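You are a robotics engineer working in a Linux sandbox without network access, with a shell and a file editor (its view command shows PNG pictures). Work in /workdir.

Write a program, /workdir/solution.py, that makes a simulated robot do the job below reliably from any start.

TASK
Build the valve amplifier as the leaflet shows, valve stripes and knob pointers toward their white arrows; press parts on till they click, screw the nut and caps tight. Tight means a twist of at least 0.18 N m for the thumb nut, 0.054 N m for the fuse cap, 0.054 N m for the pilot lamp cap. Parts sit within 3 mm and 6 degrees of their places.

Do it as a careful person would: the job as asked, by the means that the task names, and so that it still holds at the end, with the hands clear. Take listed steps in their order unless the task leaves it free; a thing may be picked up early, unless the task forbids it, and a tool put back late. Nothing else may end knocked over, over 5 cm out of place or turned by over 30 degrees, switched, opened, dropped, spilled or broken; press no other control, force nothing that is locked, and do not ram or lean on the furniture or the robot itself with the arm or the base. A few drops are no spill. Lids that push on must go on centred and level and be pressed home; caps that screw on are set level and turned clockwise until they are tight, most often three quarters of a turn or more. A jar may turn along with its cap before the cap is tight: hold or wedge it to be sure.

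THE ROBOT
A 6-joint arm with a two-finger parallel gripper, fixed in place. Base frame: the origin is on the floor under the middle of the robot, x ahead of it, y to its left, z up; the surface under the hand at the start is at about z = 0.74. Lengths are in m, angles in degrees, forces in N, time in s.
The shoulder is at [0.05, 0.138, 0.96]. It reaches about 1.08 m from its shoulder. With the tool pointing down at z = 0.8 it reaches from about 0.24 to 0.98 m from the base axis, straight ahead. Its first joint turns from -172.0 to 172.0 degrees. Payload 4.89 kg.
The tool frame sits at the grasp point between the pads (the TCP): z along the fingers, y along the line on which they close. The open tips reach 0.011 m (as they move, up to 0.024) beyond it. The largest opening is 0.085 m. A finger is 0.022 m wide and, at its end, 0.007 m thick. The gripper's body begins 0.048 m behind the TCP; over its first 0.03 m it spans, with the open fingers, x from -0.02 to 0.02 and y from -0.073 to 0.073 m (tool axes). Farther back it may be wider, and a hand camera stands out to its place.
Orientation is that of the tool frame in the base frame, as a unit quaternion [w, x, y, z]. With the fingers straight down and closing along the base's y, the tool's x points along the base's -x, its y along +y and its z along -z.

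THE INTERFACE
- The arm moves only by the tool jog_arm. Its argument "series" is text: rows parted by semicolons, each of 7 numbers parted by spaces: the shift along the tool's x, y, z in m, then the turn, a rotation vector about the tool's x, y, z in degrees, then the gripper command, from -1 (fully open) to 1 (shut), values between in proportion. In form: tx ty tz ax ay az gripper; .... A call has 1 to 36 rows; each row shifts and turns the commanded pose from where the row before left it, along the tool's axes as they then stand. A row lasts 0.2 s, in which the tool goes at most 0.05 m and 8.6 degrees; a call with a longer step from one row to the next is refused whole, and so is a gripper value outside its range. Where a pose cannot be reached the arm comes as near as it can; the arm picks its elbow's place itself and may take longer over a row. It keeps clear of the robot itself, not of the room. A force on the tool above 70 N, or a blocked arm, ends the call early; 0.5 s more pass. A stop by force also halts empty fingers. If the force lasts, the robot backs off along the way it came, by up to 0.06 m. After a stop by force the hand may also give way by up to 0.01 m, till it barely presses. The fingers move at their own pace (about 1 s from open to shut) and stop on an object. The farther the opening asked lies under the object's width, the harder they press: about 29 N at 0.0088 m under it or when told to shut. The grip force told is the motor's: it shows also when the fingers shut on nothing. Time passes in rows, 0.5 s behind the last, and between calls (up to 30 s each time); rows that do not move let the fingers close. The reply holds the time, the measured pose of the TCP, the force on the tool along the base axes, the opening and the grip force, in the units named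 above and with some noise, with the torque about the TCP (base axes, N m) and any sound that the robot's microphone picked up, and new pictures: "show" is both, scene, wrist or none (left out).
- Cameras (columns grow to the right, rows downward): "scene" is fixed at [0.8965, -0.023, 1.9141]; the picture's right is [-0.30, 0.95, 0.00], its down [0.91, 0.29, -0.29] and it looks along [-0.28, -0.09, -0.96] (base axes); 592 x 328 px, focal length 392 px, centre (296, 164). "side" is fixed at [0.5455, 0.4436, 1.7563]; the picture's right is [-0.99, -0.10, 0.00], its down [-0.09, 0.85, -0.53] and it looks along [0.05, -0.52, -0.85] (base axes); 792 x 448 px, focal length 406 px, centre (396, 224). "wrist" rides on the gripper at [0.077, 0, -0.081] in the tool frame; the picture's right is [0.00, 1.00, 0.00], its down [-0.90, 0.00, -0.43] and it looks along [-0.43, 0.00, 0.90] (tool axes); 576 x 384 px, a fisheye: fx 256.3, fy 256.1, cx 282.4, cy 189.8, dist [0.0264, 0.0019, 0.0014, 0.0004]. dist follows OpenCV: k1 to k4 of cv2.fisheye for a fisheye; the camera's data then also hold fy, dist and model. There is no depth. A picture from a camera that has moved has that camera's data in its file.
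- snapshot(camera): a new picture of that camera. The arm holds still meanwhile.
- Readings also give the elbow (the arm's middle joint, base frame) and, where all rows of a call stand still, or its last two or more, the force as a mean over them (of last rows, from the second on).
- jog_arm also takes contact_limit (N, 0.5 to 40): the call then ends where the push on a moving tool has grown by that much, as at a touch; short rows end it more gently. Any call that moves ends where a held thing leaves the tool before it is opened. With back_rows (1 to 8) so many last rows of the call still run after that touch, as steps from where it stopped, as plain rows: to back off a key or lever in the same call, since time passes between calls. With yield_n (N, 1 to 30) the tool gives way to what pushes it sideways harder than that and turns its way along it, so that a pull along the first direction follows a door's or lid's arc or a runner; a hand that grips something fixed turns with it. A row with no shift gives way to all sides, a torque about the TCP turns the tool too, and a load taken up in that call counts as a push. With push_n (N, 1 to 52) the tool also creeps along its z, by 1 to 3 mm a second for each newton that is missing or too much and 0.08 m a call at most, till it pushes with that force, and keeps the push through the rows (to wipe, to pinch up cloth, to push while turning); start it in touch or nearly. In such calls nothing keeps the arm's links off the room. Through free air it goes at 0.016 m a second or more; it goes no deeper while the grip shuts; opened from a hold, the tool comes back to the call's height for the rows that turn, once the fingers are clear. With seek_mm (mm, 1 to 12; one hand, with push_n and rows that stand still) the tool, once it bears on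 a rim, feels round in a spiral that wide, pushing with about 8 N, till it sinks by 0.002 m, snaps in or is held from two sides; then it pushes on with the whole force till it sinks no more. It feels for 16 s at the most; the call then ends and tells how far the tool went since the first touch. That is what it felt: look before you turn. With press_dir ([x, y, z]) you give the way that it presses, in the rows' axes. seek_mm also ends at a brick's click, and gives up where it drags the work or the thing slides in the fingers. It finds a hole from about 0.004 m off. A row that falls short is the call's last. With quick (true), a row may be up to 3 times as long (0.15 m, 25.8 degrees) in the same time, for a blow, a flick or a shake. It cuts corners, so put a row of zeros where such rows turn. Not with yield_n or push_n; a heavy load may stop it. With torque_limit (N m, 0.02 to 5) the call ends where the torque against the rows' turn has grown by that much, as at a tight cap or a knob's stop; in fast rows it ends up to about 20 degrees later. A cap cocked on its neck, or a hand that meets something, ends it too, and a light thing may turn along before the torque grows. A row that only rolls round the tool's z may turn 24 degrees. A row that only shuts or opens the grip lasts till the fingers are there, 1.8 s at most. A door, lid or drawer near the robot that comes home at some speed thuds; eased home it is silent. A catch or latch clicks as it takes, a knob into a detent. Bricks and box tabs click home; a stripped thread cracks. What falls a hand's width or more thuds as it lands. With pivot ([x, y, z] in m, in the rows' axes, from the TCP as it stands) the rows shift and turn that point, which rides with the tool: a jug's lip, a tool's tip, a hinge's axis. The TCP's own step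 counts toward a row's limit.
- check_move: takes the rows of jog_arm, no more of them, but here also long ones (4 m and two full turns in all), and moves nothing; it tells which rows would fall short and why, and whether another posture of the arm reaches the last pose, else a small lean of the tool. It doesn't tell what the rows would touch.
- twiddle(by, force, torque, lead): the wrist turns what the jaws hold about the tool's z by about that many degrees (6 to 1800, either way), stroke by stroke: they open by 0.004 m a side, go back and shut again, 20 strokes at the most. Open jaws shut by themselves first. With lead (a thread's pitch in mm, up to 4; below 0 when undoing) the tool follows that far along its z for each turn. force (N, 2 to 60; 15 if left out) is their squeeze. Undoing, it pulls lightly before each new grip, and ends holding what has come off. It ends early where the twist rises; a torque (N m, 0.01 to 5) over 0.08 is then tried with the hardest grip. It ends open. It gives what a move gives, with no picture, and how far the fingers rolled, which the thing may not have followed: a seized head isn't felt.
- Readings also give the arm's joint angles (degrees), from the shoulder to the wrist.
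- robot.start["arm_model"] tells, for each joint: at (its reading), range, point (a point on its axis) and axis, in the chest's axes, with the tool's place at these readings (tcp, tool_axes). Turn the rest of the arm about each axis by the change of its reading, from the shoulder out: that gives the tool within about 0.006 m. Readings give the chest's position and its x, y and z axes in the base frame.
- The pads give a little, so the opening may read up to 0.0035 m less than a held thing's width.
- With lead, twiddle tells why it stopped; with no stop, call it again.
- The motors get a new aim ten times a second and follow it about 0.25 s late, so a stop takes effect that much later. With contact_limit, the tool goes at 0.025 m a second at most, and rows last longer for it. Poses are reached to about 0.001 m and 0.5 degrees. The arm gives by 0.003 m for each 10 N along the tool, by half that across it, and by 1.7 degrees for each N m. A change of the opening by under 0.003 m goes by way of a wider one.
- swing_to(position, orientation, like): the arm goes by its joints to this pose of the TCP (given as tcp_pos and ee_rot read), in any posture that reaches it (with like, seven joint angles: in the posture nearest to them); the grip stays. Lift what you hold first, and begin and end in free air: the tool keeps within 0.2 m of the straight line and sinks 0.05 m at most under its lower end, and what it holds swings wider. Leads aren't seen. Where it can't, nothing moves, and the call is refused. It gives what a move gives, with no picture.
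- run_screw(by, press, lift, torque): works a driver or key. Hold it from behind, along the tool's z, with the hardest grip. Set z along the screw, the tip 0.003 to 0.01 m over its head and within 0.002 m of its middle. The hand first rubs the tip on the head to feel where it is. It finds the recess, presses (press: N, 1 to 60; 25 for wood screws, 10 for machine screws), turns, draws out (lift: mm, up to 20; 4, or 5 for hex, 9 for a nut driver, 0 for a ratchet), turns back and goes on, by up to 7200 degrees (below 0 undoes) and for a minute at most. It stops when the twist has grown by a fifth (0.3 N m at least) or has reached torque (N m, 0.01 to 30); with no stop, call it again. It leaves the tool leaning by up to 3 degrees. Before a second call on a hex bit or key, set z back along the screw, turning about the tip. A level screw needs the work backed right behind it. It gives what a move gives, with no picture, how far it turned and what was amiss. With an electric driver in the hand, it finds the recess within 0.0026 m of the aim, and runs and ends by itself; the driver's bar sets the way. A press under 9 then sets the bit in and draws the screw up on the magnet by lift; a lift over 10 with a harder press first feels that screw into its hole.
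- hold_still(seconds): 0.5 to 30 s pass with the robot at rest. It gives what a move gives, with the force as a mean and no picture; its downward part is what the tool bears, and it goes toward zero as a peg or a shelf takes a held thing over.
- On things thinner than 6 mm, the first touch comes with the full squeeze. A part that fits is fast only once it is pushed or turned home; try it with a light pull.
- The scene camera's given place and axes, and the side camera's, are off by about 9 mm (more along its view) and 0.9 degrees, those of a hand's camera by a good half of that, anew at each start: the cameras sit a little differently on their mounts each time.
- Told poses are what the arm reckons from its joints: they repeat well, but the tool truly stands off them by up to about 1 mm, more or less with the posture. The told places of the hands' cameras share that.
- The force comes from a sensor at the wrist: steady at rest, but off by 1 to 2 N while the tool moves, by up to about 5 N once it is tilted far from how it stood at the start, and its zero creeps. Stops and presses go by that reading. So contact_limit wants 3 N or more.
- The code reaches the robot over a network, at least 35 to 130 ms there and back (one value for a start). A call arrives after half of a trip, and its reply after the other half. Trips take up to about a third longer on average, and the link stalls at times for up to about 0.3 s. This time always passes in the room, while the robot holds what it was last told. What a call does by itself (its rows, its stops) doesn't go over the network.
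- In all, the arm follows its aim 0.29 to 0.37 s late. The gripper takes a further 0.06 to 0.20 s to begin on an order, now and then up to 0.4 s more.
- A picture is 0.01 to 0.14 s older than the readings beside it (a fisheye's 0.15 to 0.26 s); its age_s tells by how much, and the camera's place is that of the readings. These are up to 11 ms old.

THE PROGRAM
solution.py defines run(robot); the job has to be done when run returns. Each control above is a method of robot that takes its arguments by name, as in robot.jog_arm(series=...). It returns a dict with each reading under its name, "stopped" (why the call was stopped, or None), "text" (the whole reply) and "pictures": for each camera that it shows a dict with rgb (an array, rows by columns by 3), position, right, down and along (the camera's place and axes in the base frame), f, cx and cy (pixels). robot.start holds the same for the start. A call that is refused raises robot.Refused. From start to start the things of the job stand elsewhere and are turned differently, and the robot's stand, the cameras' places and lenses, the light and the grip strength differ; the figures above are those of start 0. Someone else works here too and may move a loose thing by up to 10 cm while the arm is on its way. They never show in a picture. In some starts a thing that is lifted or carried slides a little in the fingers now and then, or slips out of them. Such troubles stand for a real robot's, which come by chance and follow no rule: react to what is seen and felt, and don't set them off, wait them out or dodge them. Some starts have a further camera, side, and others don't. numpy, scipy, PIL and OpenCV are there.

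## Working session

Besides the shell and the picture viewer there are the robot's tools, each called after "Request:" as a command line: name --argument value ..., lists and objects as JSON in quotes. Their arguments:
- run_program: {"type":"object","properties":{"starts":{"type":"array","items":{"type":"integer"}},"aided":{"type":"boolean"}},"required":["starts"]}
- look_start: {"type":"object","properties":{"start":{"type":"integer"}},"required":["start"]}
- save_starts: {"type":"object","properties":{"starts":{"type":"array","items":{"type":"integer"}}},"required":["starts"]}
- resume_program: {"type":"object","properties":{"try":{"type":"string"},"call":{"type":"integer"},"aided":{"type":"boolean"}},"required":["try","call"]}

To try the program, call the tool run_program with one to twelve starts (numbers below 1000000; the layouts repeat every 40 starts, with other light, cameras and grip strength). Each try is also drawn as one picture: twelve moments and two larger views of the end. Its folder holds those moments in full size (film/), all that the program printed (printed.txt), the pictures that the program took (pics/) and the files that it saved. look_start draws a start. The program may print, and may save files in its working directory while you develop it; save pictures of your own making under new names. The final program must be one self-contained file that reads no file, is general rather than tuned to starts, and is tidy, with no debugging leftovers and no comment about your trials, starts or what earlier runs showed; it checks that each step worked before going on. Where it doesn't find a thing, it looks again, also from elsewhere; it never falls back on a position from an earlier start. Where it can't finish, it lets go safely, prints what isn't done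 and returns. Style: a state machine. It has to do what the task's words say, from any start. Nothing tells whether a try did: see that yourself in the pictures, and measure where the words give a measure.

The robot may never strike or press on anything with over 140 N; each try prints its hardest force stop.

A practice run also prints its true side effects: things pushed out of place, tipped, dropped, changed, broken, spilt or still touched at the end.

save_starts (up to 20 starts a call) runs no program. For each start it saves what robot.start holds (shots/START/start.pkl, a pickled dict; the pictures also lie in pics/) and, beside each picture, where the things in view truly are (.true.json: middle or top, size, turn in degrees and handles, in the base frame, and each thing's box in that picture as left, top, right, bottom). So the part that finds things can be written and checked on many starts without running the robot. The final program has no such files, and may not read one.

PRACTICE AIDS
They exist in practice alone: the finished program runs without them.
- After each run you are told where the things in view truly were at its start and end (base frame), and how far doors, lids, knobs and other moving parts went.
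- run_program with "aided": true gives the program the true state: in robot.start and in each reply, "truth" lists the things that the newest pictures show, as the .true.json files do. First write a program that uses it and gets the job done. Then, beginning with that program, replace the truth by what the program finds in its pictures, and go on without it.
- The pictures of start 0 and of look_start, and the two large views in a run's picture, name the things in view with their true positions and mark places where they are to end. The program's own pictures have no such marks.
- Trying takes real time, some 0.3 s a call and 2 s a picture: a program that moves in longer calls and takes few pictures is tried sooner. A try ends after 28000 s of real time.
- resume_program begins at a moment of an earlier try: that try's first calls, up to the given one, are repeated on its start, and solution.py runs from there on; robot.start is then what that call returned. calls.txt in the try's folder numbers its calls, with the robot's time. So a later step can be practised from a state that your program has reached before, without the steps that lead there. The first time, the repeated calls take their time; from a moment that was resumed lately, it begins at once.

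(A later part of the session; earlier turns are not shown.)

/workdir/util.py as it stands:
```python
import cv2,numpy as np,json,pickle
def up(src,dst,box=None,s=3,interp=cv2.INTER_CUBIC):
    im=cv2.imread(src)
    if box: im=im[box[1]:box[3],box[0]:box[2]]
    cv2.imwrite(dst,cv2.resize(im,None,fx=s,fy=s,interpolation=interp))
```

View /workdir/v/a.png

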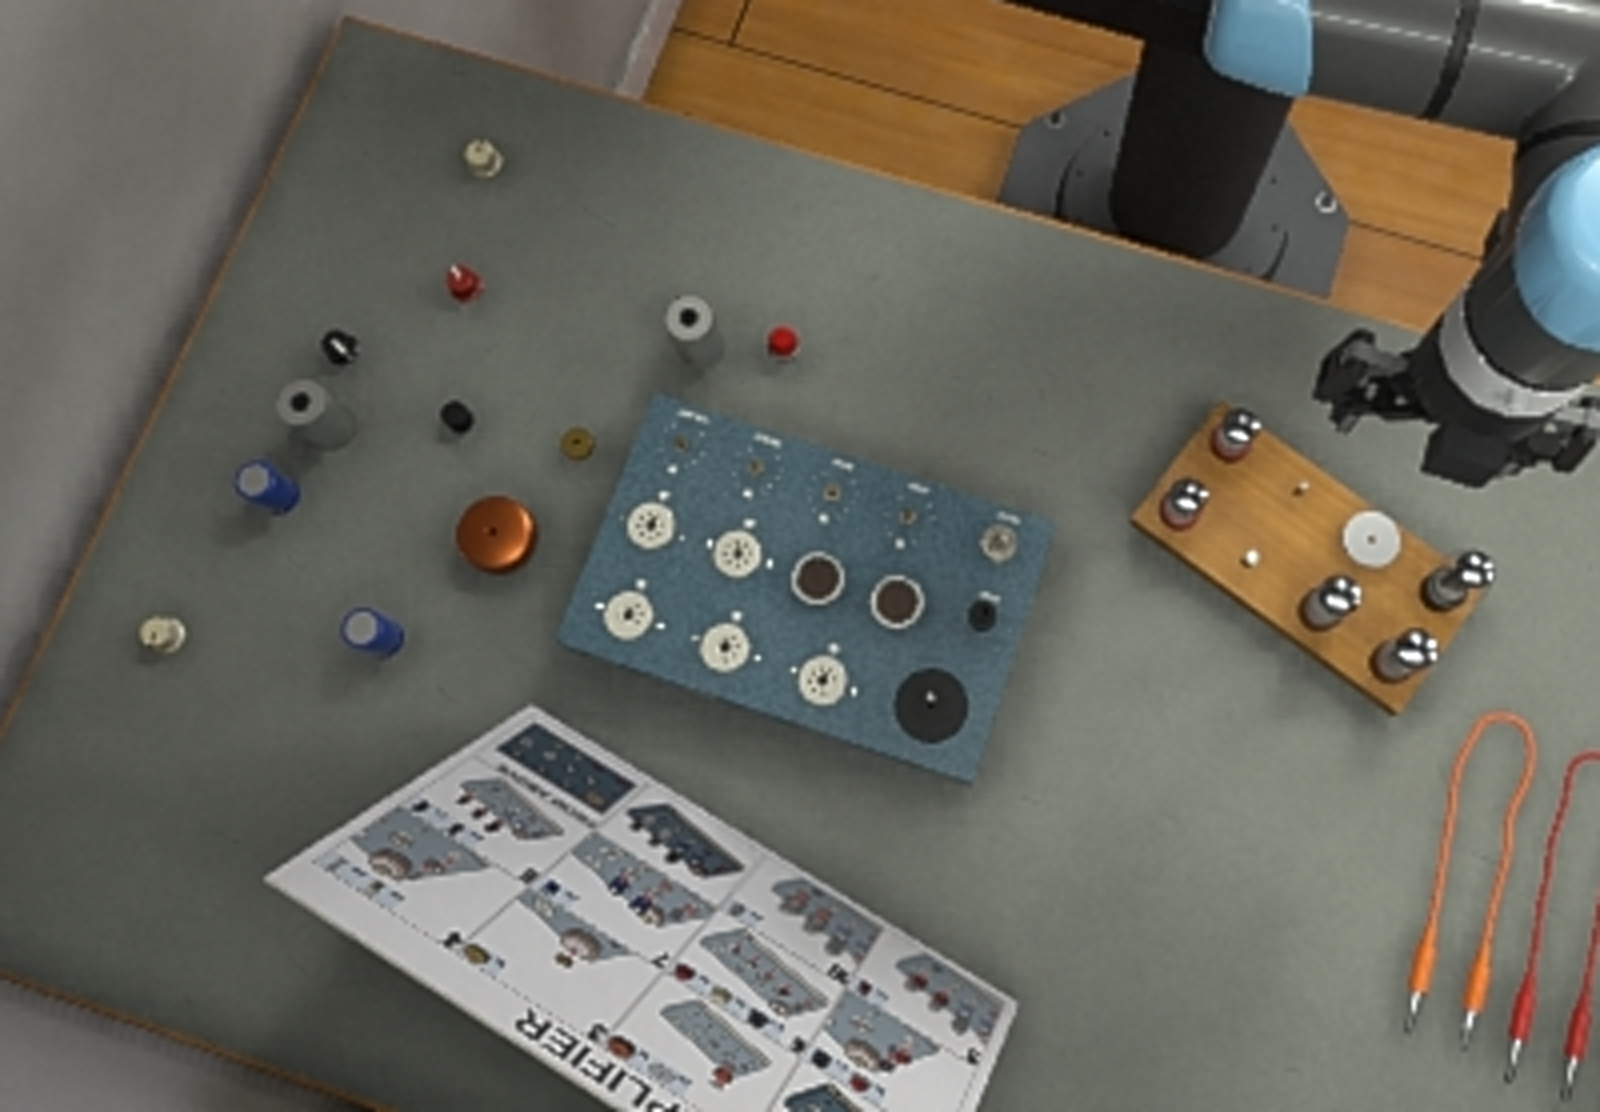

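View /workdir/v/b.png

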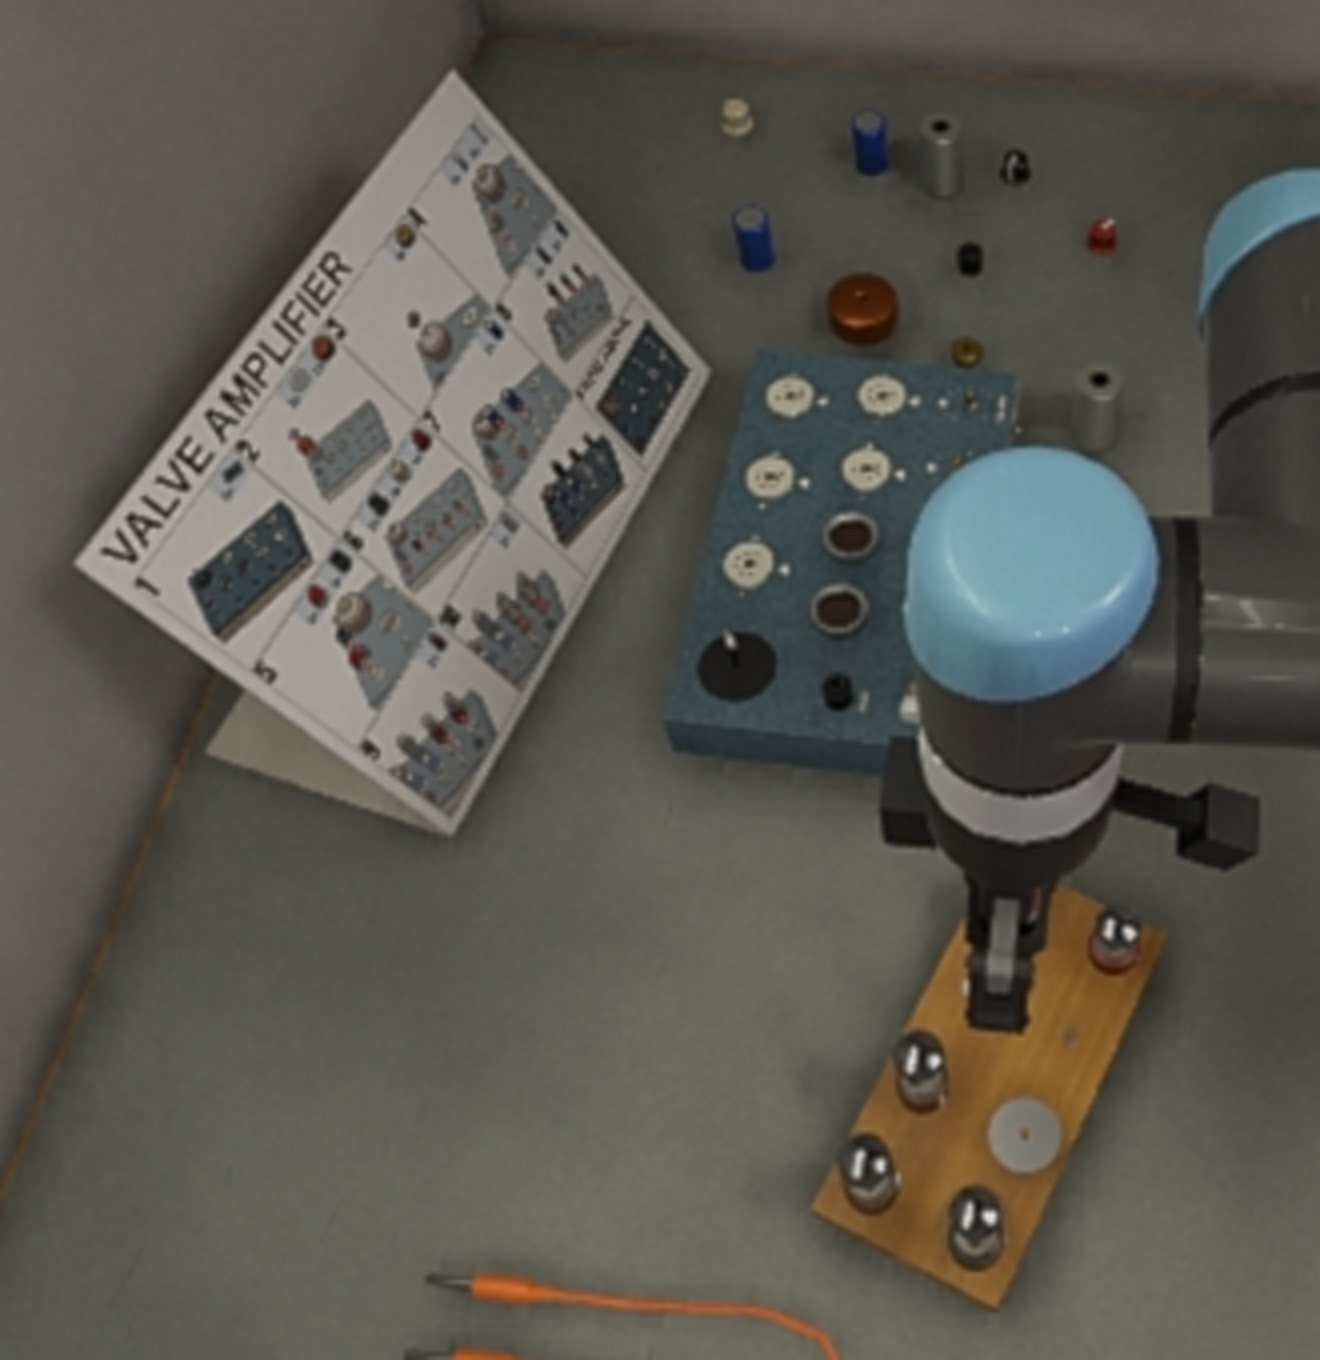

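View /workdir/v/c.png

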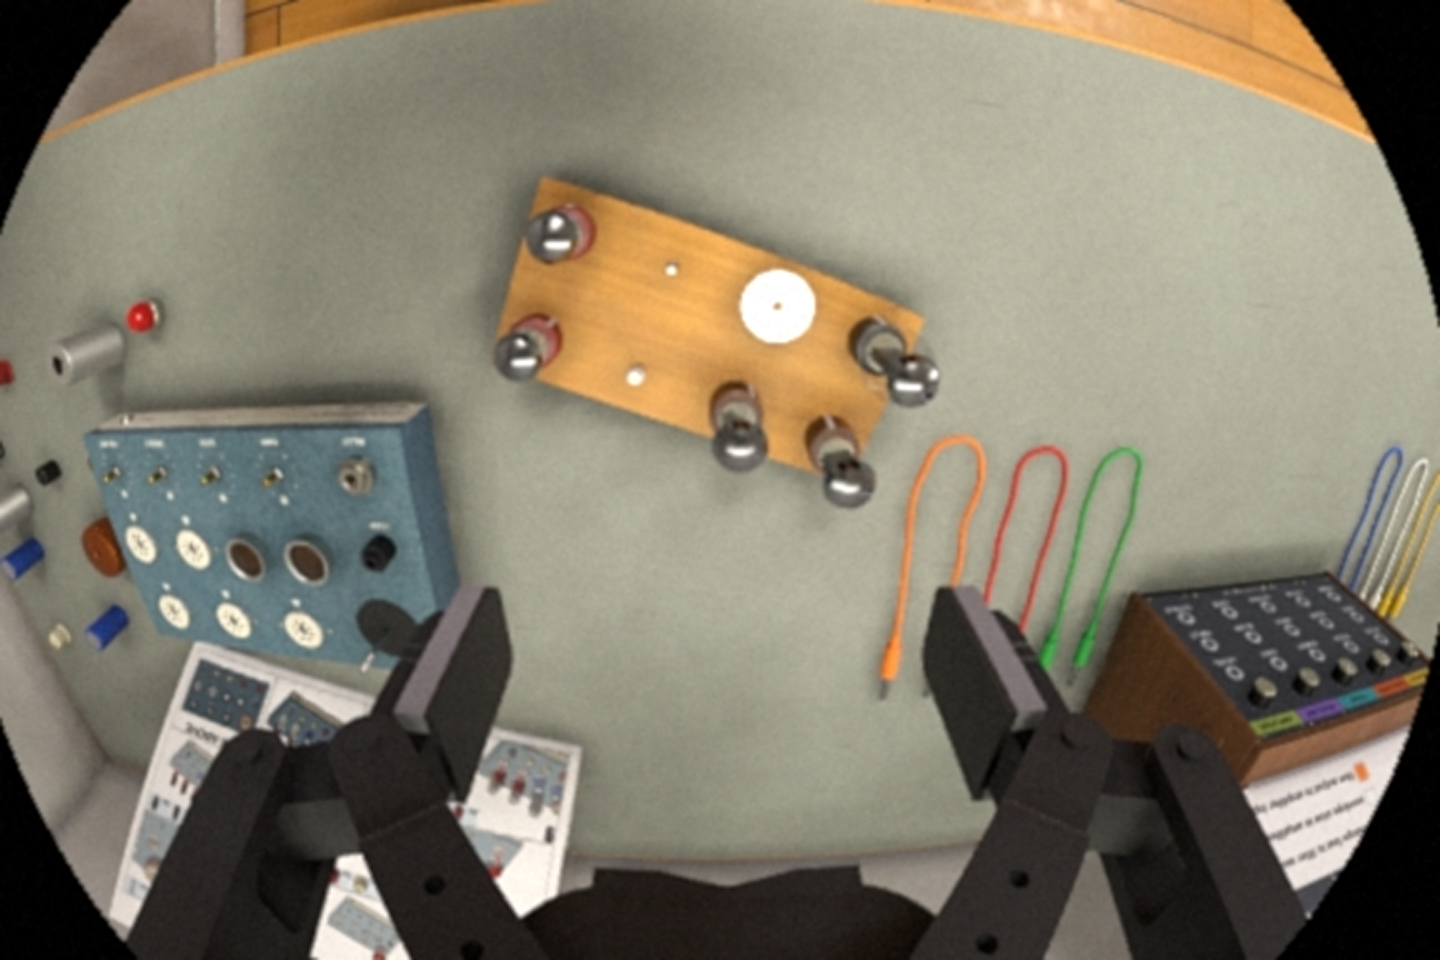

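```bash
cd /workdir; python3 -c "
from util import *
import os
for g in range(4):
    ims=[]
    for i in range(g*10,g*10+10):
        im=cv2.imread(f'shots/{i}/pics/000_scene.png'); 
        print(i,im.shape, os.path.exists(f'shots/{i}/pics/000_side.png'))
        c=np.zeros((340,600,3),np.uint8); h,w=min(340,im.shape[0]),min(600,im.shape[1]); c[:h,:w]=im[:h,:w]
        cv2.putText(c,str(i),(5,25),0,1,(0,255,255),2); ims.append(c)
    ims+= [np.zeros_like(c)]*2
    cv2.imwrite(f'v/m{g}.png',np.vstack([np.hstack(ims[k*3:k*3+3]) for k in range(4)]))
"
python3 -c "
import json,collections,pickle
names=collections.Counter()
for i in range(40):
  for c in ('scene','wrist','side'):
    d=json.load(open(f'shots/{i}/pics/000_{c}.true.json'))
    for t in d['things']: names[t['name'],tuple(t['size']),tuple(t['foot_top_z']),tuple(k for k in t if k not in('name','centre','size','yaw','tilt','foot_top_z','box'))]+=1
  s=pickle.load(open(f'shots/{i}/start.pkl','rb'))
  w=s['pictures']['wrist']
  print(i,s['tcp_pos'],s['ee_rot'],s['chest position'],list(s['pictures']),s['pictures']['scene']['position'],w['f'],w['cx'],w['cy'],w['position']-s['tcp_pos'], s['joint angles'])
for k,v in names.items(): print(k,v)
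"
```

```text
0 (328, 592, 3) True
1 (328, 592, 3) True
2 (328, 592, 3) True
3 (328, 592, 3) True
4 (328, 592, 3) True
5 (328, 592, 3) True
6 (328, 592, 3) True
7 (328, 592, 3) True
8 (328, 592, 3) True
9 (328, 592, 3) True
10 (328, 592, 3) True
11 (328, 592, 3) True
12 (328, 592, 3) True
13 (328, 592, 3) True
14 (328, 592, 3) True
15 (328, 592, 3) True
16 (328, 592, 3) True
17 (328, 592, 3) True
18 (328, 592, 3) True
19 (328, 592, 3) True
20 (328, 592, 3) True
21 (328, 592, 3) True
22 (328, 592, 3) True
23 (328, 592, 3) True
24 (328, 592, 3) True
25 (328, 592, 3) True
26 (328, 592, 3) True
27 (328, 592, 3) True
28 (328, 592, 3) True
29 (328, 592, 3) True
30 (328, 592, 3) True
31 (328, 592, 3) True
32 (328, 592, 3) True
33 (328, 592, 3) True
34 (328, 592, 3) True
35 (328, 592, 3) True
36 (328, 592, 3) True
37 (328, 592, 3) True
38 (328, 592, 3) True
39 (328, 592, 3) True
0 [0.5575, 0.1692, 1.0512] [0.0, 0.0, 1.0, 0.0] [0.0, 0.0, 0.9599] ['scene', 'wrist', 'side'] [ 0.8965 -0.023   1.9141] 256.3 282.4 189.8 [-0.0766  0.0001  0.0819] [4.0, 3.6, 0.0, 99.8, 103.4, 90.0, 4.0]
1 [0.5639, 0.255, 1.0542] [0.0, 0.0, 1.0, 0.0] [-0.0, -0.0, 0.9601] ['scene', 'wrist', 'side'] [ 0.4446 -0.2511  1.9028] 256.3 282.4 189.8 [-0.0767  0.0007  0.082 ] [13.1, 8.9, 0.0, 93.5, 102.4, 90.0, 13.1]
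2 [0.2832, -0.3691, 1.0984] [0.0, 0.0, 1.0, 0.0] [0.0003, -0.0001, 0.96] ['scene', 'wrist', 'side'] [ 0.2085 -0.1819  1.8543] 256.3 282.4 189.8 [-0.0775 -0.0004  0.0822] [-76.9, -10.9, 0.0, 106.3, 95.3, 90.0, -77.0]
3 [0.5047, -0.3592, 1.0022] [0.0, 0.0, 1.0, 0.0] [0.0, -0.0, 0.9601] ['scene', 'wrist', 'side'] [ 0.6984 -0.2809  1.9402] 256.3 282.4 189.8 [-0.0768 -0.0008  0.0823] [-52.5, 11.7, 0.0, 98.0, 109.7, 90.0, -52.5]
4 [0.5539, -0.0852, 1.0791] [-0.001, 0.001, 1.0, -0.001] [0.0001, 0.0, 0.9599] ['scene', 'wrist', 'side'] [ 0.5737 -0.633   1.8734] 256.3 282.4 189.8 [-0.0769  0.0005  0.0821] [-25.2, -0.4, 0.0, 99.8, 99.3, 90.1, -25.2]
5 [0.3558, -0.3848, 1.1078] [0.0, 0.001, 1.0, 0.0] [-0.0, -0.0, 0.96] ['scene', 'wrist', 'side'] [ 0.3824 -0.2592  1.8793] 256.3 282.4 189.8 [-0.0772 -0.0004  0.082 ] [-68.5, -3.2, 0.0, 98.3, 95.0, 90.0, -68.4]
6 [0.2944, -0.4042, 1.029] [0.0, 0.0, 1.0, 0.0] [0.0002, 0.0001, 0.9601] ['scene', 'wrist', 'side'] [ 0.2994 -0.4247  1.8816] 256.3 282.4 189.8 [-0.0768 -0.0007  0.0818] [-76.6, -3.7, 0.0, 110.5, 106.8, 90.0, -76.6]
7 [0.435, -0.3561, 1.0408] [0.0, 0.001, 1.0, 0.0] [0.0002, 0.0001, 0.9601] ['scene', 'wrist', 'side'] [ 0.6187 -0.0781  1.9283] 256.3 282.4 189.8 [-0.0772  0.0007  0.082 ] [-58.5, 2.8, 0.0, 102.2, 105.0, 90.0, -58.4]
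8 [0.47, 0.3548, 1.0681] [0.0, 0.0, 1.0, 0.0] [0.0, -0.0001, 0.96] ['scene', 'wrist', 'side'] [ 0.4558 -0.0092  1.906 ] 256.3 282.4 189.8 [-0.0767 -0.0004  0.082 ] [26.6, 5.4, 0.0, 95.3, 100.8, 90.0, 26.6]
9 [0.2382, -0.484, 1.019] [0.0, 0.0, 1.0, 0.0] [-0.0, 0.0001, 0.96] ['scene', 'wrist', 'side'] [ 0.6549 -0.348   1.9037] 256.3 282.4 189.8 [-0.0774  0.0007  0.0822] [-84.9, 3.5, 0.0, 104.8, 108.3, 90.0, -84.9]
10 [0.4721, -0.319, 1.0704] [0.0, 0.0, 1.0, 0.0] [-0.0001, 0.0001, 0.9599] ['scene', 'wrist', 'side'] [ 0.402  -0.22    1.8797] 256.3 282.4 189.8 [-0.0768 -0.0005  0.082 ] [-52.6, 2.5, 0.0, 98.1, 100.6, 90.0, -52.6]
11 [0.4616, -0.4508, 1.1055] [0.0, 0.0, 1.0, 0.0] [-0.0, 0.0001, 0.9599] ['scene', 'wrist', 'side'] [ 0.2062 -0.1287  1.9106] 256.3 282.4 189.8 [-0.0769 -0.0005  0.0822] [-61.2, 13.2, 0.0, 80.5, 93.8, 90.0, -61.2]
12 [0.3829, -0.2066, 1.0263] [0.0, -0.001, 1.0, 0.0] [-0.0, 0.0, 0.96] ['scene', 'wrist', 'side'] [ 0.5791 -0.1535  1.9129] 256.3 282.4 189.8 [-0.0764  0.0002  0.0825] [-53.1, -16.4, 0.0, 121.1, 104.7, 90.0, -53.2]
13 [0.5327, 0.2871, 1.0447] [0.001, -0.001, 1.0, 0.0] [-0.0, -0.0, 0.96] ['scene', 'wrist', 'side'] [0.4422 0.0664 1.8421] 256.3 282.4 189.8 [-0.0774  0.0002  0.0824] [17.2, 7.5, 0.0, 96.4, 104.0, 90.0, 17.2]
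14 [0.283, -0.3464, 1.0899] [0.0, 0.0, 1.0, 0.0] [0.0001, 0.0, 0.9599] ['scene', 'wrist', 'side'] [0.3253 0.0106 1.9375] 256.3 282.4 189.8 [-0.0763  0.0002  0.0821] [-76.2, -13.6, 0.0, 109.6, 96.0, 90.0, -76.2]
15 [0.5696, 0.1183, 1.0425] [0.0, 0.001, 1.0, 0.0] [0.0, -0.0002, 0.9601] ['scene', 'wrist', 'side'] [ 0.8175 -0.3189  1.9035] 256.3 282.4 189.8 [-0.0772  0.0007  0.0821] [-1.8, 3.6, 0.0, 101.1, 104.7, 90.0, -1.7]
16 [0.4686, -0.0964, 1.0341] [0.0, -0.001, 1.0, 0.0] [-0.0, -0.0001, 0.96] ['scene', 'wrist', 'side'] [ 0.3165 -0.1295  1.8948] 256.3 282.4 189.8 [-0.0774 -0.0004  0.0822] [-31.9, -10.9, 0.0, 115.9, 104.9, 90.0, -31.9]
17 [0.6263, -0.1546, 1.0184] [0.001, -0.001, 1.0, 0.0] [0.0, -0.0001, 0.96] ['scene', 'wrist', 'side'] [ 0.8476 -0.1102  1.8901] 256.3 282.4 189.8 [-0.0772 -0.0004  0.081 ] [-28.5, 13.1, 0.0, 93.8, 107.0, 90.0, -28.5]
18 [0.5625, 0.0037, 1.0201] [0.0, 0.0, 1.0, 0.0] [-0.0002, -0.0001, 0.9602] ['scene', 'wrist', 'side'] [0.396  0.0983 1.8057] 256.3 282.4 189.8 [-0.0763  0.0005  0.0823] [-15.0, 1.6, 0.0, 106.6, 108.3, 90.0, -15.0]
19 [0.5548, -0.0849, 1.0813] [0.001, 0.0, 1.0, 0.001] [0.0002, 0.0001, 0.9601] ['scene', 'wrist', 'side'] [ 0.8506 -0.1831  1.8537] 256.3 282.4 189.8 [-0.0772 -0.0011  0.0824] [-25.3, -0.5, 0.0, 99.6, 99.1, 89.9, -25.3]
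20 [0.5798, -0.0201, 1.0235] [0.0, 0.0, 1.0, 0.0] [-0.0002, 0.0, 0.9601] ['scene', 'wrist', 'side'] [ 0.4498 -0.0817  1.8935] 256.3 282.4 189.8 [-0.0769  0.0003  0.082 ] [-17.1, 3.9, 0.0, 103.6, 107.5, 90.0, -17.1]
21 [0.4549, -0.3867, 1.0468] [0.0, 0.0, 1.0, 0.0] [-0.0, -0.0001, 0.96] ['scene', 'wrist', 'side'] [0.2756 0.1962 1.8547] 256.3 282.4 189.8 [-0.0778  0.0004  0.082 ] [-58.4, 7.5, 0.0, 96.2, 103.7, 90.0, -58.4]
22 [0.5288, -0.286, 1.0416] [0.0, 0.0, 1.0, 0.0] [0.0, -0.0, 0.9601] ['scene', 'wrist', 'side'] [ 0.3963 -0.3281  2.2687] 256.3 282.4 189.8 [-0.0762 -0.0003  0.0822] [-45.5, 7.2, 0.0, 97.3, 104.5, 90.0, -45.5]
23 [0.5859, 0.0545, 1.0201] [0.0, 0.0, 1.0, 0.0] [0.0001, 0.0001, 0.9602] ['scene', 'wrist', 'side'] [0.2018 0.0336 2.2643] 256.3 282.4 189.8 [-0.0768 -0.0004  0.0823] [-8.8, 5.2, 0.0, 102.7, 107.9, 90.0, -8.7]
24 [0.2498, -0.3991, 1.0067] [0.0, 0.0, 1.0, 0.0] [-0.0001, 0.0, 0.96] ['scene', 'wrist', 'side'] [ 0.3637 -0.1234  1.8813] 256.3 282.4 189.8 [-0.0769  0.0006  0.0821] [-82.2, -6.4, 0.0, 116.3, 109.9, 90.0, -82.2]
25 [0.5592, -0.0467, 1.0432] [0.0, -0.001, 1.0, 0.0] [0.0001, -0.0001, 0.9601] ['scene', 'wrist', 'side'] [ 0.6428 -0.0908  1.9601] 256.3 282.4 189.8 [-0.0764 -0.0001  0.0822] [-20.8, 0.5, 0.0, 104.2, 104.7, 90.0, -20.9]
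26 [0.5667, 0.277, 1.0926] [-0.001, -0.002, 1.0, 0.0] [0.0001, -0.0, 0.9599] ['scene', 'wrist', 'side'] [ 0.3654 -0.2742  1.8708] 256.3 282.4 189.8 [-0.0772 -0.0004  0.082 ] [15.2, 9.8, 0.0, 86.6, 96.3, 90.0, 15.1]
27 [0.5677, 0.0549, 1.0822] [0.0, -0.001, 1.0, 0.001] [-0.0001, 0.0, 0.9599] ['scene', 'wrist', 'side'] [0.0473 0.0865 2.207 ] 256.3 282.4 189.8 [-0.0771  0.      0.0821] [-9.1, 0.7, 0.0, 98.2, 99.0, 89.9, -9.2]
28 [0.6253, -0.1629, 1.0493] [0.0, -0.001, 1.0, 0.0] [-0.0, -0.0, 0.96] ['scene', 'wrist', 'side'] [0.8439 0.0332 1.9034] 256.3 282.4 189.8 [-0.0764 -0.0004  0.082 ] [-29.3, 12.2, 0.0, 90.2, 102.4, 90.0, -29.3]
29 [0.5703, 0.0819, 1.0088] [0.0, 0.0, 1.0, 0.0] [0.0001, 0.0002, 0.9599] ['scene', 'wrist', 'side'] [ 0.4175 -0.3742  1.8672] 256.3 282.4 189.8 [-0.0767  0.      0.0807] [-5.9, 4.1, 0.0, 105.8, 109.9, 90.0, -6.0]
30 [0.5478, -0.2537, 1.0348] [0.0, -0.001, 1.0, -0.001] [-0.0001, -0.0001, 0.96] ['scene', 'wrist', 'side'] [ 0.6611 -0.2045  1.9185] 256.3 282.4 189.8 [-0.0776 -0.0001  0.0821] [-41.6, 7.5, 0.0, 98.0, 105.5, 90.1, -41.6]
31 [0.4311, -0.0595, 1.014] [0.0, -0.001, 1.0, 0.0] [-0.0001, -0.0, 0.96] ['scene', 'wrist', 'side'] [0.1332 0.0602 2.2187] 256.3 282.4 189.8 [-7.59e-02  1.00e-04  8.26e-02] [-30.0, -17.1, 0.0, 123.4, 106.3, 90.0, -30.1]
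32 [0.5203, 0.2082, 1.0945] [0.0, 0.0, 1.0, 0.0] [-0.0, 0.0001, 0.9599] ['scene', 'wrist', 'side'] [0.7623 0.1297 2.1976] 256.3 282.4 189.8 [-0.0766  0.0003  0.0818] [9.0, -0.2, 0.0, 97.4, 97.1, 90.0, 8.9]
33 [0.5033, -0.2909, 1.095] [-0.001, 0.0, 1.0, 0.001] [0.0001, 0.0002, 0.9599] ['scene', 'wrist', 'side'] [0.7523 0.0668 2.2898] 256.3 282.4 189.8 [-0.0759 -0.0004  0.0787] [-47.9, 3.3, 0.0, 93.6, 96.8, 90.0, -47.9]
34 [0.3084, -0.4128, 1.1138] [0.0, -0.001, 1.0, 0.0] [0.0, 0.0001, 0.9602] ['scene', 'wrist', 'side'] [ 0.2936 -0.1709  2.1806] 256.3 282.4 189.8 [-0.0765  0.0005  0.0823] [-75.1, -3.8, 0.0, 97.9, 94.1, 90.0, -75.2]
35 [0.4381, -0.1341, 1.0562] [0.0, -0.001, 1.0, 0.0] [0.0, 0.0, 0.9601] ['scene', 'wrist', 'side'] [ 0.0654 -0.1727  2.1572] 256.3 282.4 189.8 [-7.75e-02  1.00e-04  8.21e-02] [-39.1, -14.6, 0.0, 115.3, 100.7, 90.0, -39.1]
36 [0.5455, 0.1447, 1.0138] [0.0, 0.0, 1.0, 0.0] [-0.0, -0.0001, 0.96] ['scene', 'wrist', 'side'] [0.4901 0.0828 1.9092] 256.3 282.4 189.8 [-0.0767 -0.0006  0.082 ] [1.3, 2.5, 0.0, 106.7, 109.2, 90.0, 1.3]
37 [0.3974, -0.4746, 1.0689] [0.001, 0.0, 1.0, 0.0] [0.0, 0.0001, 0.96] ['scene', 'wrist', 'side'] [ 0.6966 -0.2394  1.9093] 256.3 282.4 189.8 [-0.077  -0.0007  0.0822] [-67.9, 10.9, 0.0, 88.9, 99.8, 90.0, -68.0]
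38 [0.6164, -0.1483, 1.0901] [0.0, 0.0, 1.0, 0.0] [-0.0001, -0.0, 0.96] ['scene', 'wrist', 'side'] [ 0.841  -0.2079  1.8401] 256.3 282.4 189.8 [-0.0766  0.0006  0.0823] [-28.4, 9.6, 0.0, 87.3, 96.8, 90.0, -28.4]
39 [0.4163, 0.1735, 1.0511] [0.0, -0.001, 1.0, 0.001] [0.0002, -0.0001, 0.9599] ['scene', 'wrist', 'side'] [ 0.3659 -0.016   1.88  ] 256.3 282.4 189.8 [-0.0775 -0.0004  0.0824] [6.2, -15.2, 0.0, 116.5, 101.3, 89.9, 6.1]
('amplifier chassis', (0.32, 0.2, 0.106), (0.74, 0.846), ()) 120
('ring transformer', (0.058, 0.058, 0.03), (0.74, 0.77), ()) 120
('clamping washer', (0.042, 0.042, 0.002), (0.772, 0.774), ()) 120
('rectifier valve', (0.041, 0.041, 0.108), (0.747, 0.856), ()) 120
('power valve', (0.032, 0.032, 0.092), (0.747, 0.84), ()) 240
('small valve', (0.032, 0.032, 0.07), (0.747, 0.818), ()) 240
('valve shield', (0.04, 0.04, 0.065), (0.74, 0.805), ()) 240
('can capacitor', (0.03, 0.03, 0.05), (0.74, 0.79), ()) 240
('red knob', (0.027, 0.027, 0.02), (0.74, 0.76), ()) 120
('cream knob', (0.027, 0.027, 0.02), (0.74, 0.76), ()) 240
('black knob', (0.027, 0.027, 0.02), (0.74, 0.76), ()) 21
('fuse', (0.006, 0.006, 0.032), (0.752, 0.784), ()) 99
```

View /workdir/v/m0.png

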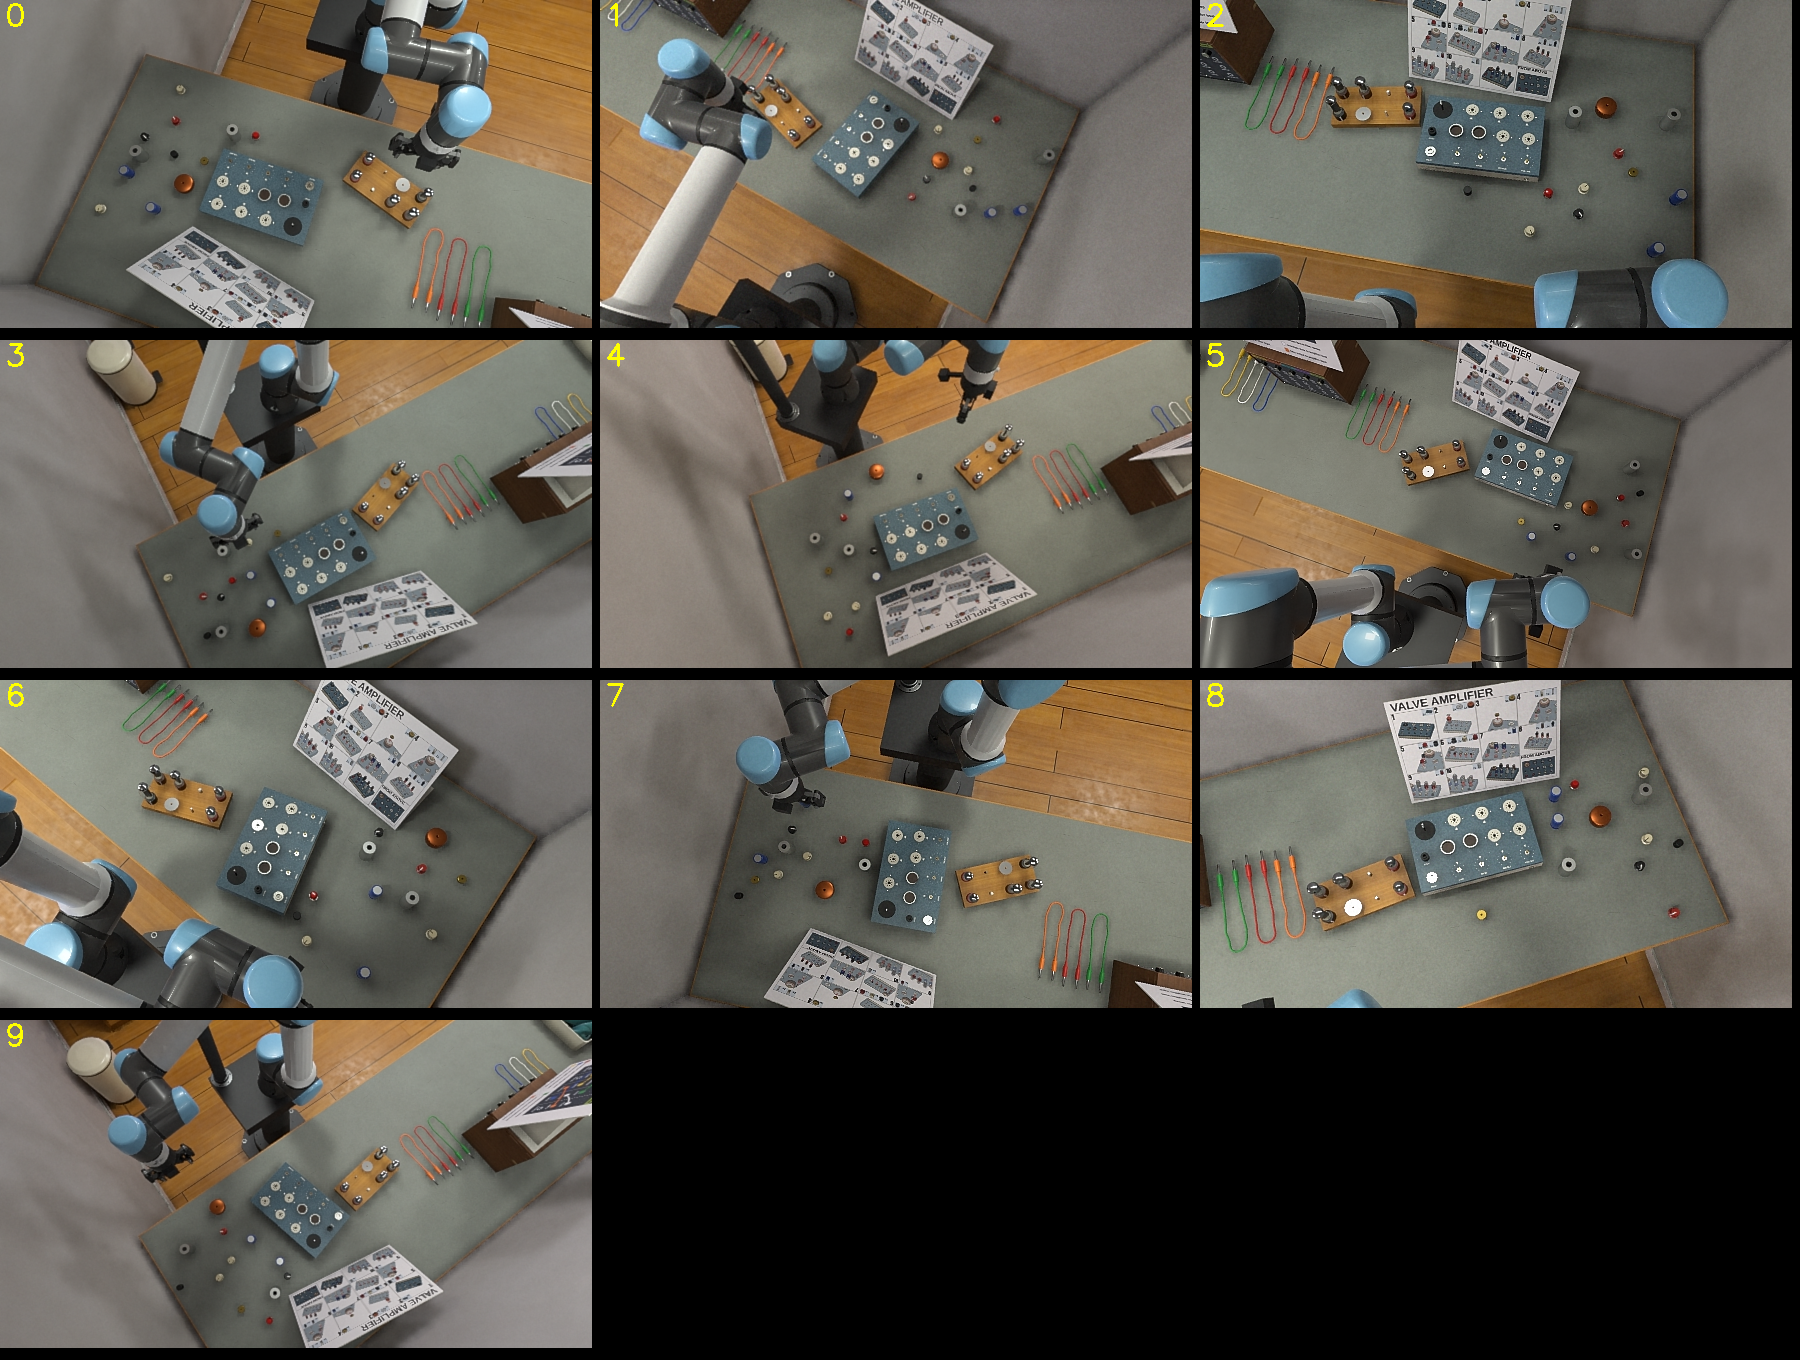

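```bash
cd /workdir; cat >> util.py <<'E'
def ray(c,u,v):
    x=(u-c['cx'])/c['f']; y=(v-c['cy'])/c.get('fy',c['f'])
    if c.get('model')=='fisheye':
        td=np.hypot(x,y); t=td; k=c['dist']
        for _ in range(10): t=td/(1+k[0]*t**2+k[1]*t**4+k[2]*t**6+k[3]*t**8)
        s=np.sin(t)/max(td,1e-9); d=np.array([x*s,y*s,np.cos(t)])
    else: d=np.array([x,y,1.]); d/=np.linalg.norm(d)
    return np.array(c['position']), d[0]*np.array(c['right'])+d[1]*np.array(c['down'])+d[2]*np.array(c['along'])
def tri(rays):
    A=np.zeros((3,3));b=np.zeros(3)
    for o,d in rays:
        M=np.eye(3)-np.outer(d,d);A+=M;b+=M@o
    return np.linalg.solve(A,b)
def onz(c,u,v,z):
    o,d=ray(c,u,v); return o+d*(z-o[2])/d[2]
E
python3 -c "
from util import *
s=pickle.load(open('shots/0/start.pkl','rb'))['pictures']
for a,b in [((60+532/4,50+704/4),(150+712/4,80+370/4)),((60+1016/4,50+1000/4),(150+452/4,80+835/4)),((60+265/4,50+878/4),(150+455/4,80+70/4))]:
    print(tri([ray(s['scene'],*a),ray(s['side'],*b)]))
"
```

```text
[ 0.83960249 -0.35958996  0.74117148]
[0.93419844 0.04759177 0.73926911]
[ 0.98739151 -0.39195725  1.00150329]
```

Request:
look_start --start 8

```text
clock: 0.0
tcp_pos: [0.47, 0.3548, 1.0681]
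ee_rot: [0.0, 0.0, 1.0, 0.0]
force: [0.0, 0.0, 0.0]
torque: [0.0, 0.0, 0.0]
gripper_width: 0.0851
grasp_force: 0.1
joint angles: [26.6, 5.4, 0.0, 95.3, 100.8, 90.0, 26.6]
elbow: [0.093, 0.0237, 1.3832]
chest position: [0.0, -0.0001, 0.96]
chest axes: [[1.0, 0.0, 0.0], [0.0, 1.0, 0.0], [0.0, 0.0, 1.0]]
pictures: runs/003_start8/pics/000_scene.png, runs/003_start8/pics/000_wrist.png, runs/003_start8/pics/000_side.png
```

View /workdir/runs/003_start8/pics/000_scene.png

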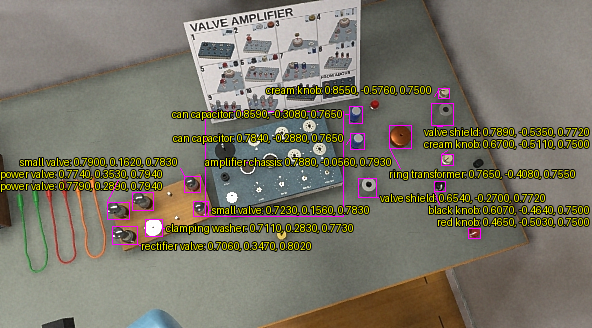

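```bash
cd /workdir; cat > solution.py <<'E'
import numpy as np, cv2, pickle, os
from scipy.spatial.transform import Rotation as Rot
CAM=np.array([0.077,0,-0.081])
class Arm:
    def __init__(s,robot):
        s.r=robot; s.last=robot.start; s.g=-1
        s.p=np.array(s.last['tcp_pos']); q=s.last['ee_rot']; s.R=Rot.from_quat([q[1],q[2],q[3],q[0]])
    def go(s,p,R,**k):
        p=np.array(p,float)
        rv=(s.R.inv()*R).as_rotvec(degrees=True)
        n=int(max(1,np.ceil(np.linalg.norm(p-s.p)/0.045),np.ceil(np.linalg.norm(rv)/8)))
        rows=[];Rc=s.R
        for i in range(n):
            d=Rc.inv().apply((p-s.p)/n); rows.append(list(d)+list(rv/n)+[s.g]); Rc=Rc*Rot.from_rotvec(rv/n,degrees=True)
        for i in range(0,n,36):
            s.last=s.r.jog_arm(series=';'.join(' '.join('%.6f'%x for x in r) for r in rows[i:i+36]),**k)
        s.p=p;s.R=R
        print(np.round(p,4),s.last['tcp_pos'],s.last['ee_rot'],s.last['stopped'],s.last['joint angles'])
DOWN=Rot.from_quat([0,1,0,0])
def run(robot):
    print(os.getcwd(), os.listdir('.'))
    print([a for a in dir(robot) if not a.startswith('_')])
    a=Arm(robot)
    A=np.array([0.8396,-0.3596,0.741]);B=np.array([0.9342,0.0476,0.739]);C=np.array([0.9874,-0.392,1.0015])
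    u=(A-B)/np.linalg.norm(A-B); v=(C-A)/np.linalg.norm(C-A); n=np.cross(u,v); n/=np.linalg.norm(n)
    print(n)
    yaw=np.degrees(np.arctan2(-n[1],-n[0]))
    R=Rot.from_euler('z',yaw,degrees=True)*Rot.from_euler('y',-30,degrees=True)*DOWN
    pics=[]
    a.go([0.7,-0.1,1.05],R)
    W=np.linalg.norm(A-B);H=np.linalg.norm(C-A)
    for (i,j,d) in [(0.5,0.45,0.26)]+[(i,j,0.15) for j in (0.75,0.5,0.25) for i in (0.15,0.38,0.62,0.85)]:
        t=B+u*W*i+v*H*j
        cam=t+n*d
        p=cam-R.apply(CAM)
        print('clear',(p-A)@n)
        a.go(p,R)
        r=robot.snapshot(camera='wrist')
        pics.append(r['pictures']['wrist'])
    print(r['text'])
    pickle.dump(pics,open('leaf.pkl','wb'))
E
```

```text
(no output)
```

Request:
run_program --starts '[0]'

```text
start 0: the program ran to its end; ended at 25 s after 27 calls; force stops 0; side effects: none; picture: runs/004_start0/film.png
truly, at the start (base frame, m): amplifier chassis middle [0.706, -0.184, 0.793], turned -91.0 degrees; ring transformer middle [0.738, -0.429, 0.755], turned -68.0 degrees; clamping washer middle [0.543, 0.208, 0.773], turned -110.0 degrees; rectifier valve middle [0.565, 0.268, 0.802], turned -90.0 degrees; power valve middle [0.607, 0.184, 0.794], turned -125.0 degrees; power valve middle [0.629, 0.245, 0.794], turned -80.0 degrees; small valve middle [0.563, 0.064, 0.783], turned -135.0 degrees; small valve middle [0.499, 0.087, 0.783], turned -100.0 degrees; valve shield middle [0.541, -0.337, 0.772], turned 13.0 degrees; valve shield middle [0.694, -0.592, 0.772], turned -158.0 degrees; can capacitor middle [0.758, -0.608, 0.765], turned 66.0 degrees; can capacitor middle [0.837, -0.485, 0.765], turned -8.0 degrees; red knob middle [0.551, -0.537, 0.75], turned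 139.0 degrees; cream knob middle [0.885, -0.644, 0.75], turned -81.0 degrees; cream knob middle [0.443, -0.564, 0.75], turned 98.0 degrees; black knob middle [0.631, -0.61, 0.75], turned -25.0 degrees
truly, at the end (base frame, m): amplifier chassis middle [0.706, -0.184, 0.793], turned -91.0 degrees; ring transformer middle [0.738, -0.429, 0.755], turned -68.0 degrees; clamping washer middle [0.543, 0.208, 0.773], turned -110.0 degrees; rectifier valve middle [0.565, 0.268, 0.802], turned -90.0 degrees; power valve middle [0.607, 0.184, 0.794], turned -125.0 degrees; power valve middle [0.629, 0.245, 0.794], turned -80.0 degrees; small valve middle [0.563, 0.064, 0.783], turned -135.0 degrees; small valve middle [0.499, 0.087, 0.783], turned -100.0 degrees; valve shield middle [0.541, -0.337, 0.772], turned 13.0 degrees; valve shield middle [0.694, -0.592, 0.772], turned -158.0 degrees; can capacitor middle [0.758, -0.608, 0.765], turned 66.0 degrees; can capacitor middle [0.837, -0.485, 0.765], turned -8.0 degrees; red knob middle [0.551, -0.537, 0.75], turned 139.0 degrees; cream knob middle [0.885, -0.644, 0.75], turned -81.0 degrees; cream knob middle [0.443, -0.564, 0.75], turned 98.0 degrees; black knob middle [0.631, -0.61, 0.75], turned -25.0 degrees
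/workdir/runs/004_start0 ['.link', 'solution.py', 'printed.txt', 'pics']
['Refused', 'start']
[-0.84176127  0.19802322  0.50221984]
[ 0.7  -0.1   1.05] [0.6998, -0.1008, 1.0505] [0.257, 0.111, 0.96, -0.03] None [-22.7, 9.4, 0.0, 106.1, 145.2, 85.2, -8.3]
clear 0.15141946550098823
[ 0.8389 -0.1436  0.9562] [0.8391, -0.1436, 0.9565] [0.256, 0.11, 0.96, -0.03] None [-21.4, 33.3, 0.0, 87.1, 150.0, 85.9, -7.2]
clear 0.041419465500988184
[ 1.0089 -0.0326  0.9784] [1.0085, -0.0328, 0.9788] [0.255, 0.11, 0.96, -0.03] None [-9.6, 54.8, 0.0, 44.9, 129.5, 91.9, 3.1]
clear 0.041419465500988205
[ 0.9872 -0.1263  0.9788] [0.9877, -0.127, 0.9796] [0.258, 0.11, 0.959, -0.029] None [-16.5, 52.0, 0.0, 50.2, 132.2, 88.2, -2.9]
clear 0.04141946550098838
[ 0.9645 -0.224   0.9793] [0.9654, -0.2249, 0.9797] [0.257, 0.11, 0.96, -0.029] None [-23.6, 51.2, 0.0, 51.5, 132.3, 84.7, -9.1]
clear 0.041419465500988274
[ 0.9427 -0.3177  0.9798] [0.9437, -0.3183, 0.9808] [0.257, 0.11, 0.96, -0.03] None [-30.2, 52.3, 0.0, 49.2, 130.4, 81.5, -14.9]
clear 0.04141946550098828
[ 0.972  -0.0245  0.9132] [0.9733, -0.0261, 0.9139] [0.257, 0.11, 0.96, -0.03] None [-9.6, 51.9, 0.0, 60.4, 142.3, 91.8, 3.1]
clear 0.04141946550098818
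[ 0.9502 -0.1182  0.9137] [0.9512, -0.1184, 0.9134] [0.258, 0.11, 0.959, -0.03] None [-16.6, 49.6, 0.0, 64.9, 144.5, 88.3, -3.0]
clear 0.04141946550098826
[ 0.9275 -0.2159  0.9142] [0.9288, -0.2161, 0.9141] [0.257, 0.11, 0.96, -0.029] None [-24.1, 48.9, 0.0, 66.1, 144.5, 84.5, -9.5]
clear 0.041419465500988274
[ 0.9058 -0.3096  0.9146] [0.9069, -0.3104, 0.9156] [0.257, 0.111, 0.96, -0.029] None [-31.1, 49.7, 0.0, 64.0, 142.5, 81.1, -15.7]
clear 0.04141946550098827
[ 0.935  -0.0164  0.8481] [0.9366, -0.0192, 0.8482] [0.258, 0.11, 0.959, -0.03] None [-9.5, 51.6, 0.0, 71.9, 153.5, 91.8, 3.1]
clear 0.041419465500988226
[ 0.9133 -0.1101  0.8486] [0.9149, -0.1106, 0.8495] [0.257, 0.11, 0.96, -0.03] None [-16.8, 49.5, 0.0, 75.8, 155.4, 88.2, -3.2]
clear 0.04141946550098829
[ 0.8906 -0.2078  0.849 ] [0.8926, -0.208, 0.8497] [0.257, 0.11, 0.96, -0.029] None [-24.7, 48.8, 0.0, 77.0, 155.4, 84.2, -10.0]
clear 0.04141946550098825
[ 0.8688 -0.3015  0.8495] [0.8703, -0.302, 0.8503] [0.257, 0.11, 0.96, -0.029] None [-32.0, 49.5, 0.0, 75.3, 153.5, 80.6, -16.5]
taken
```

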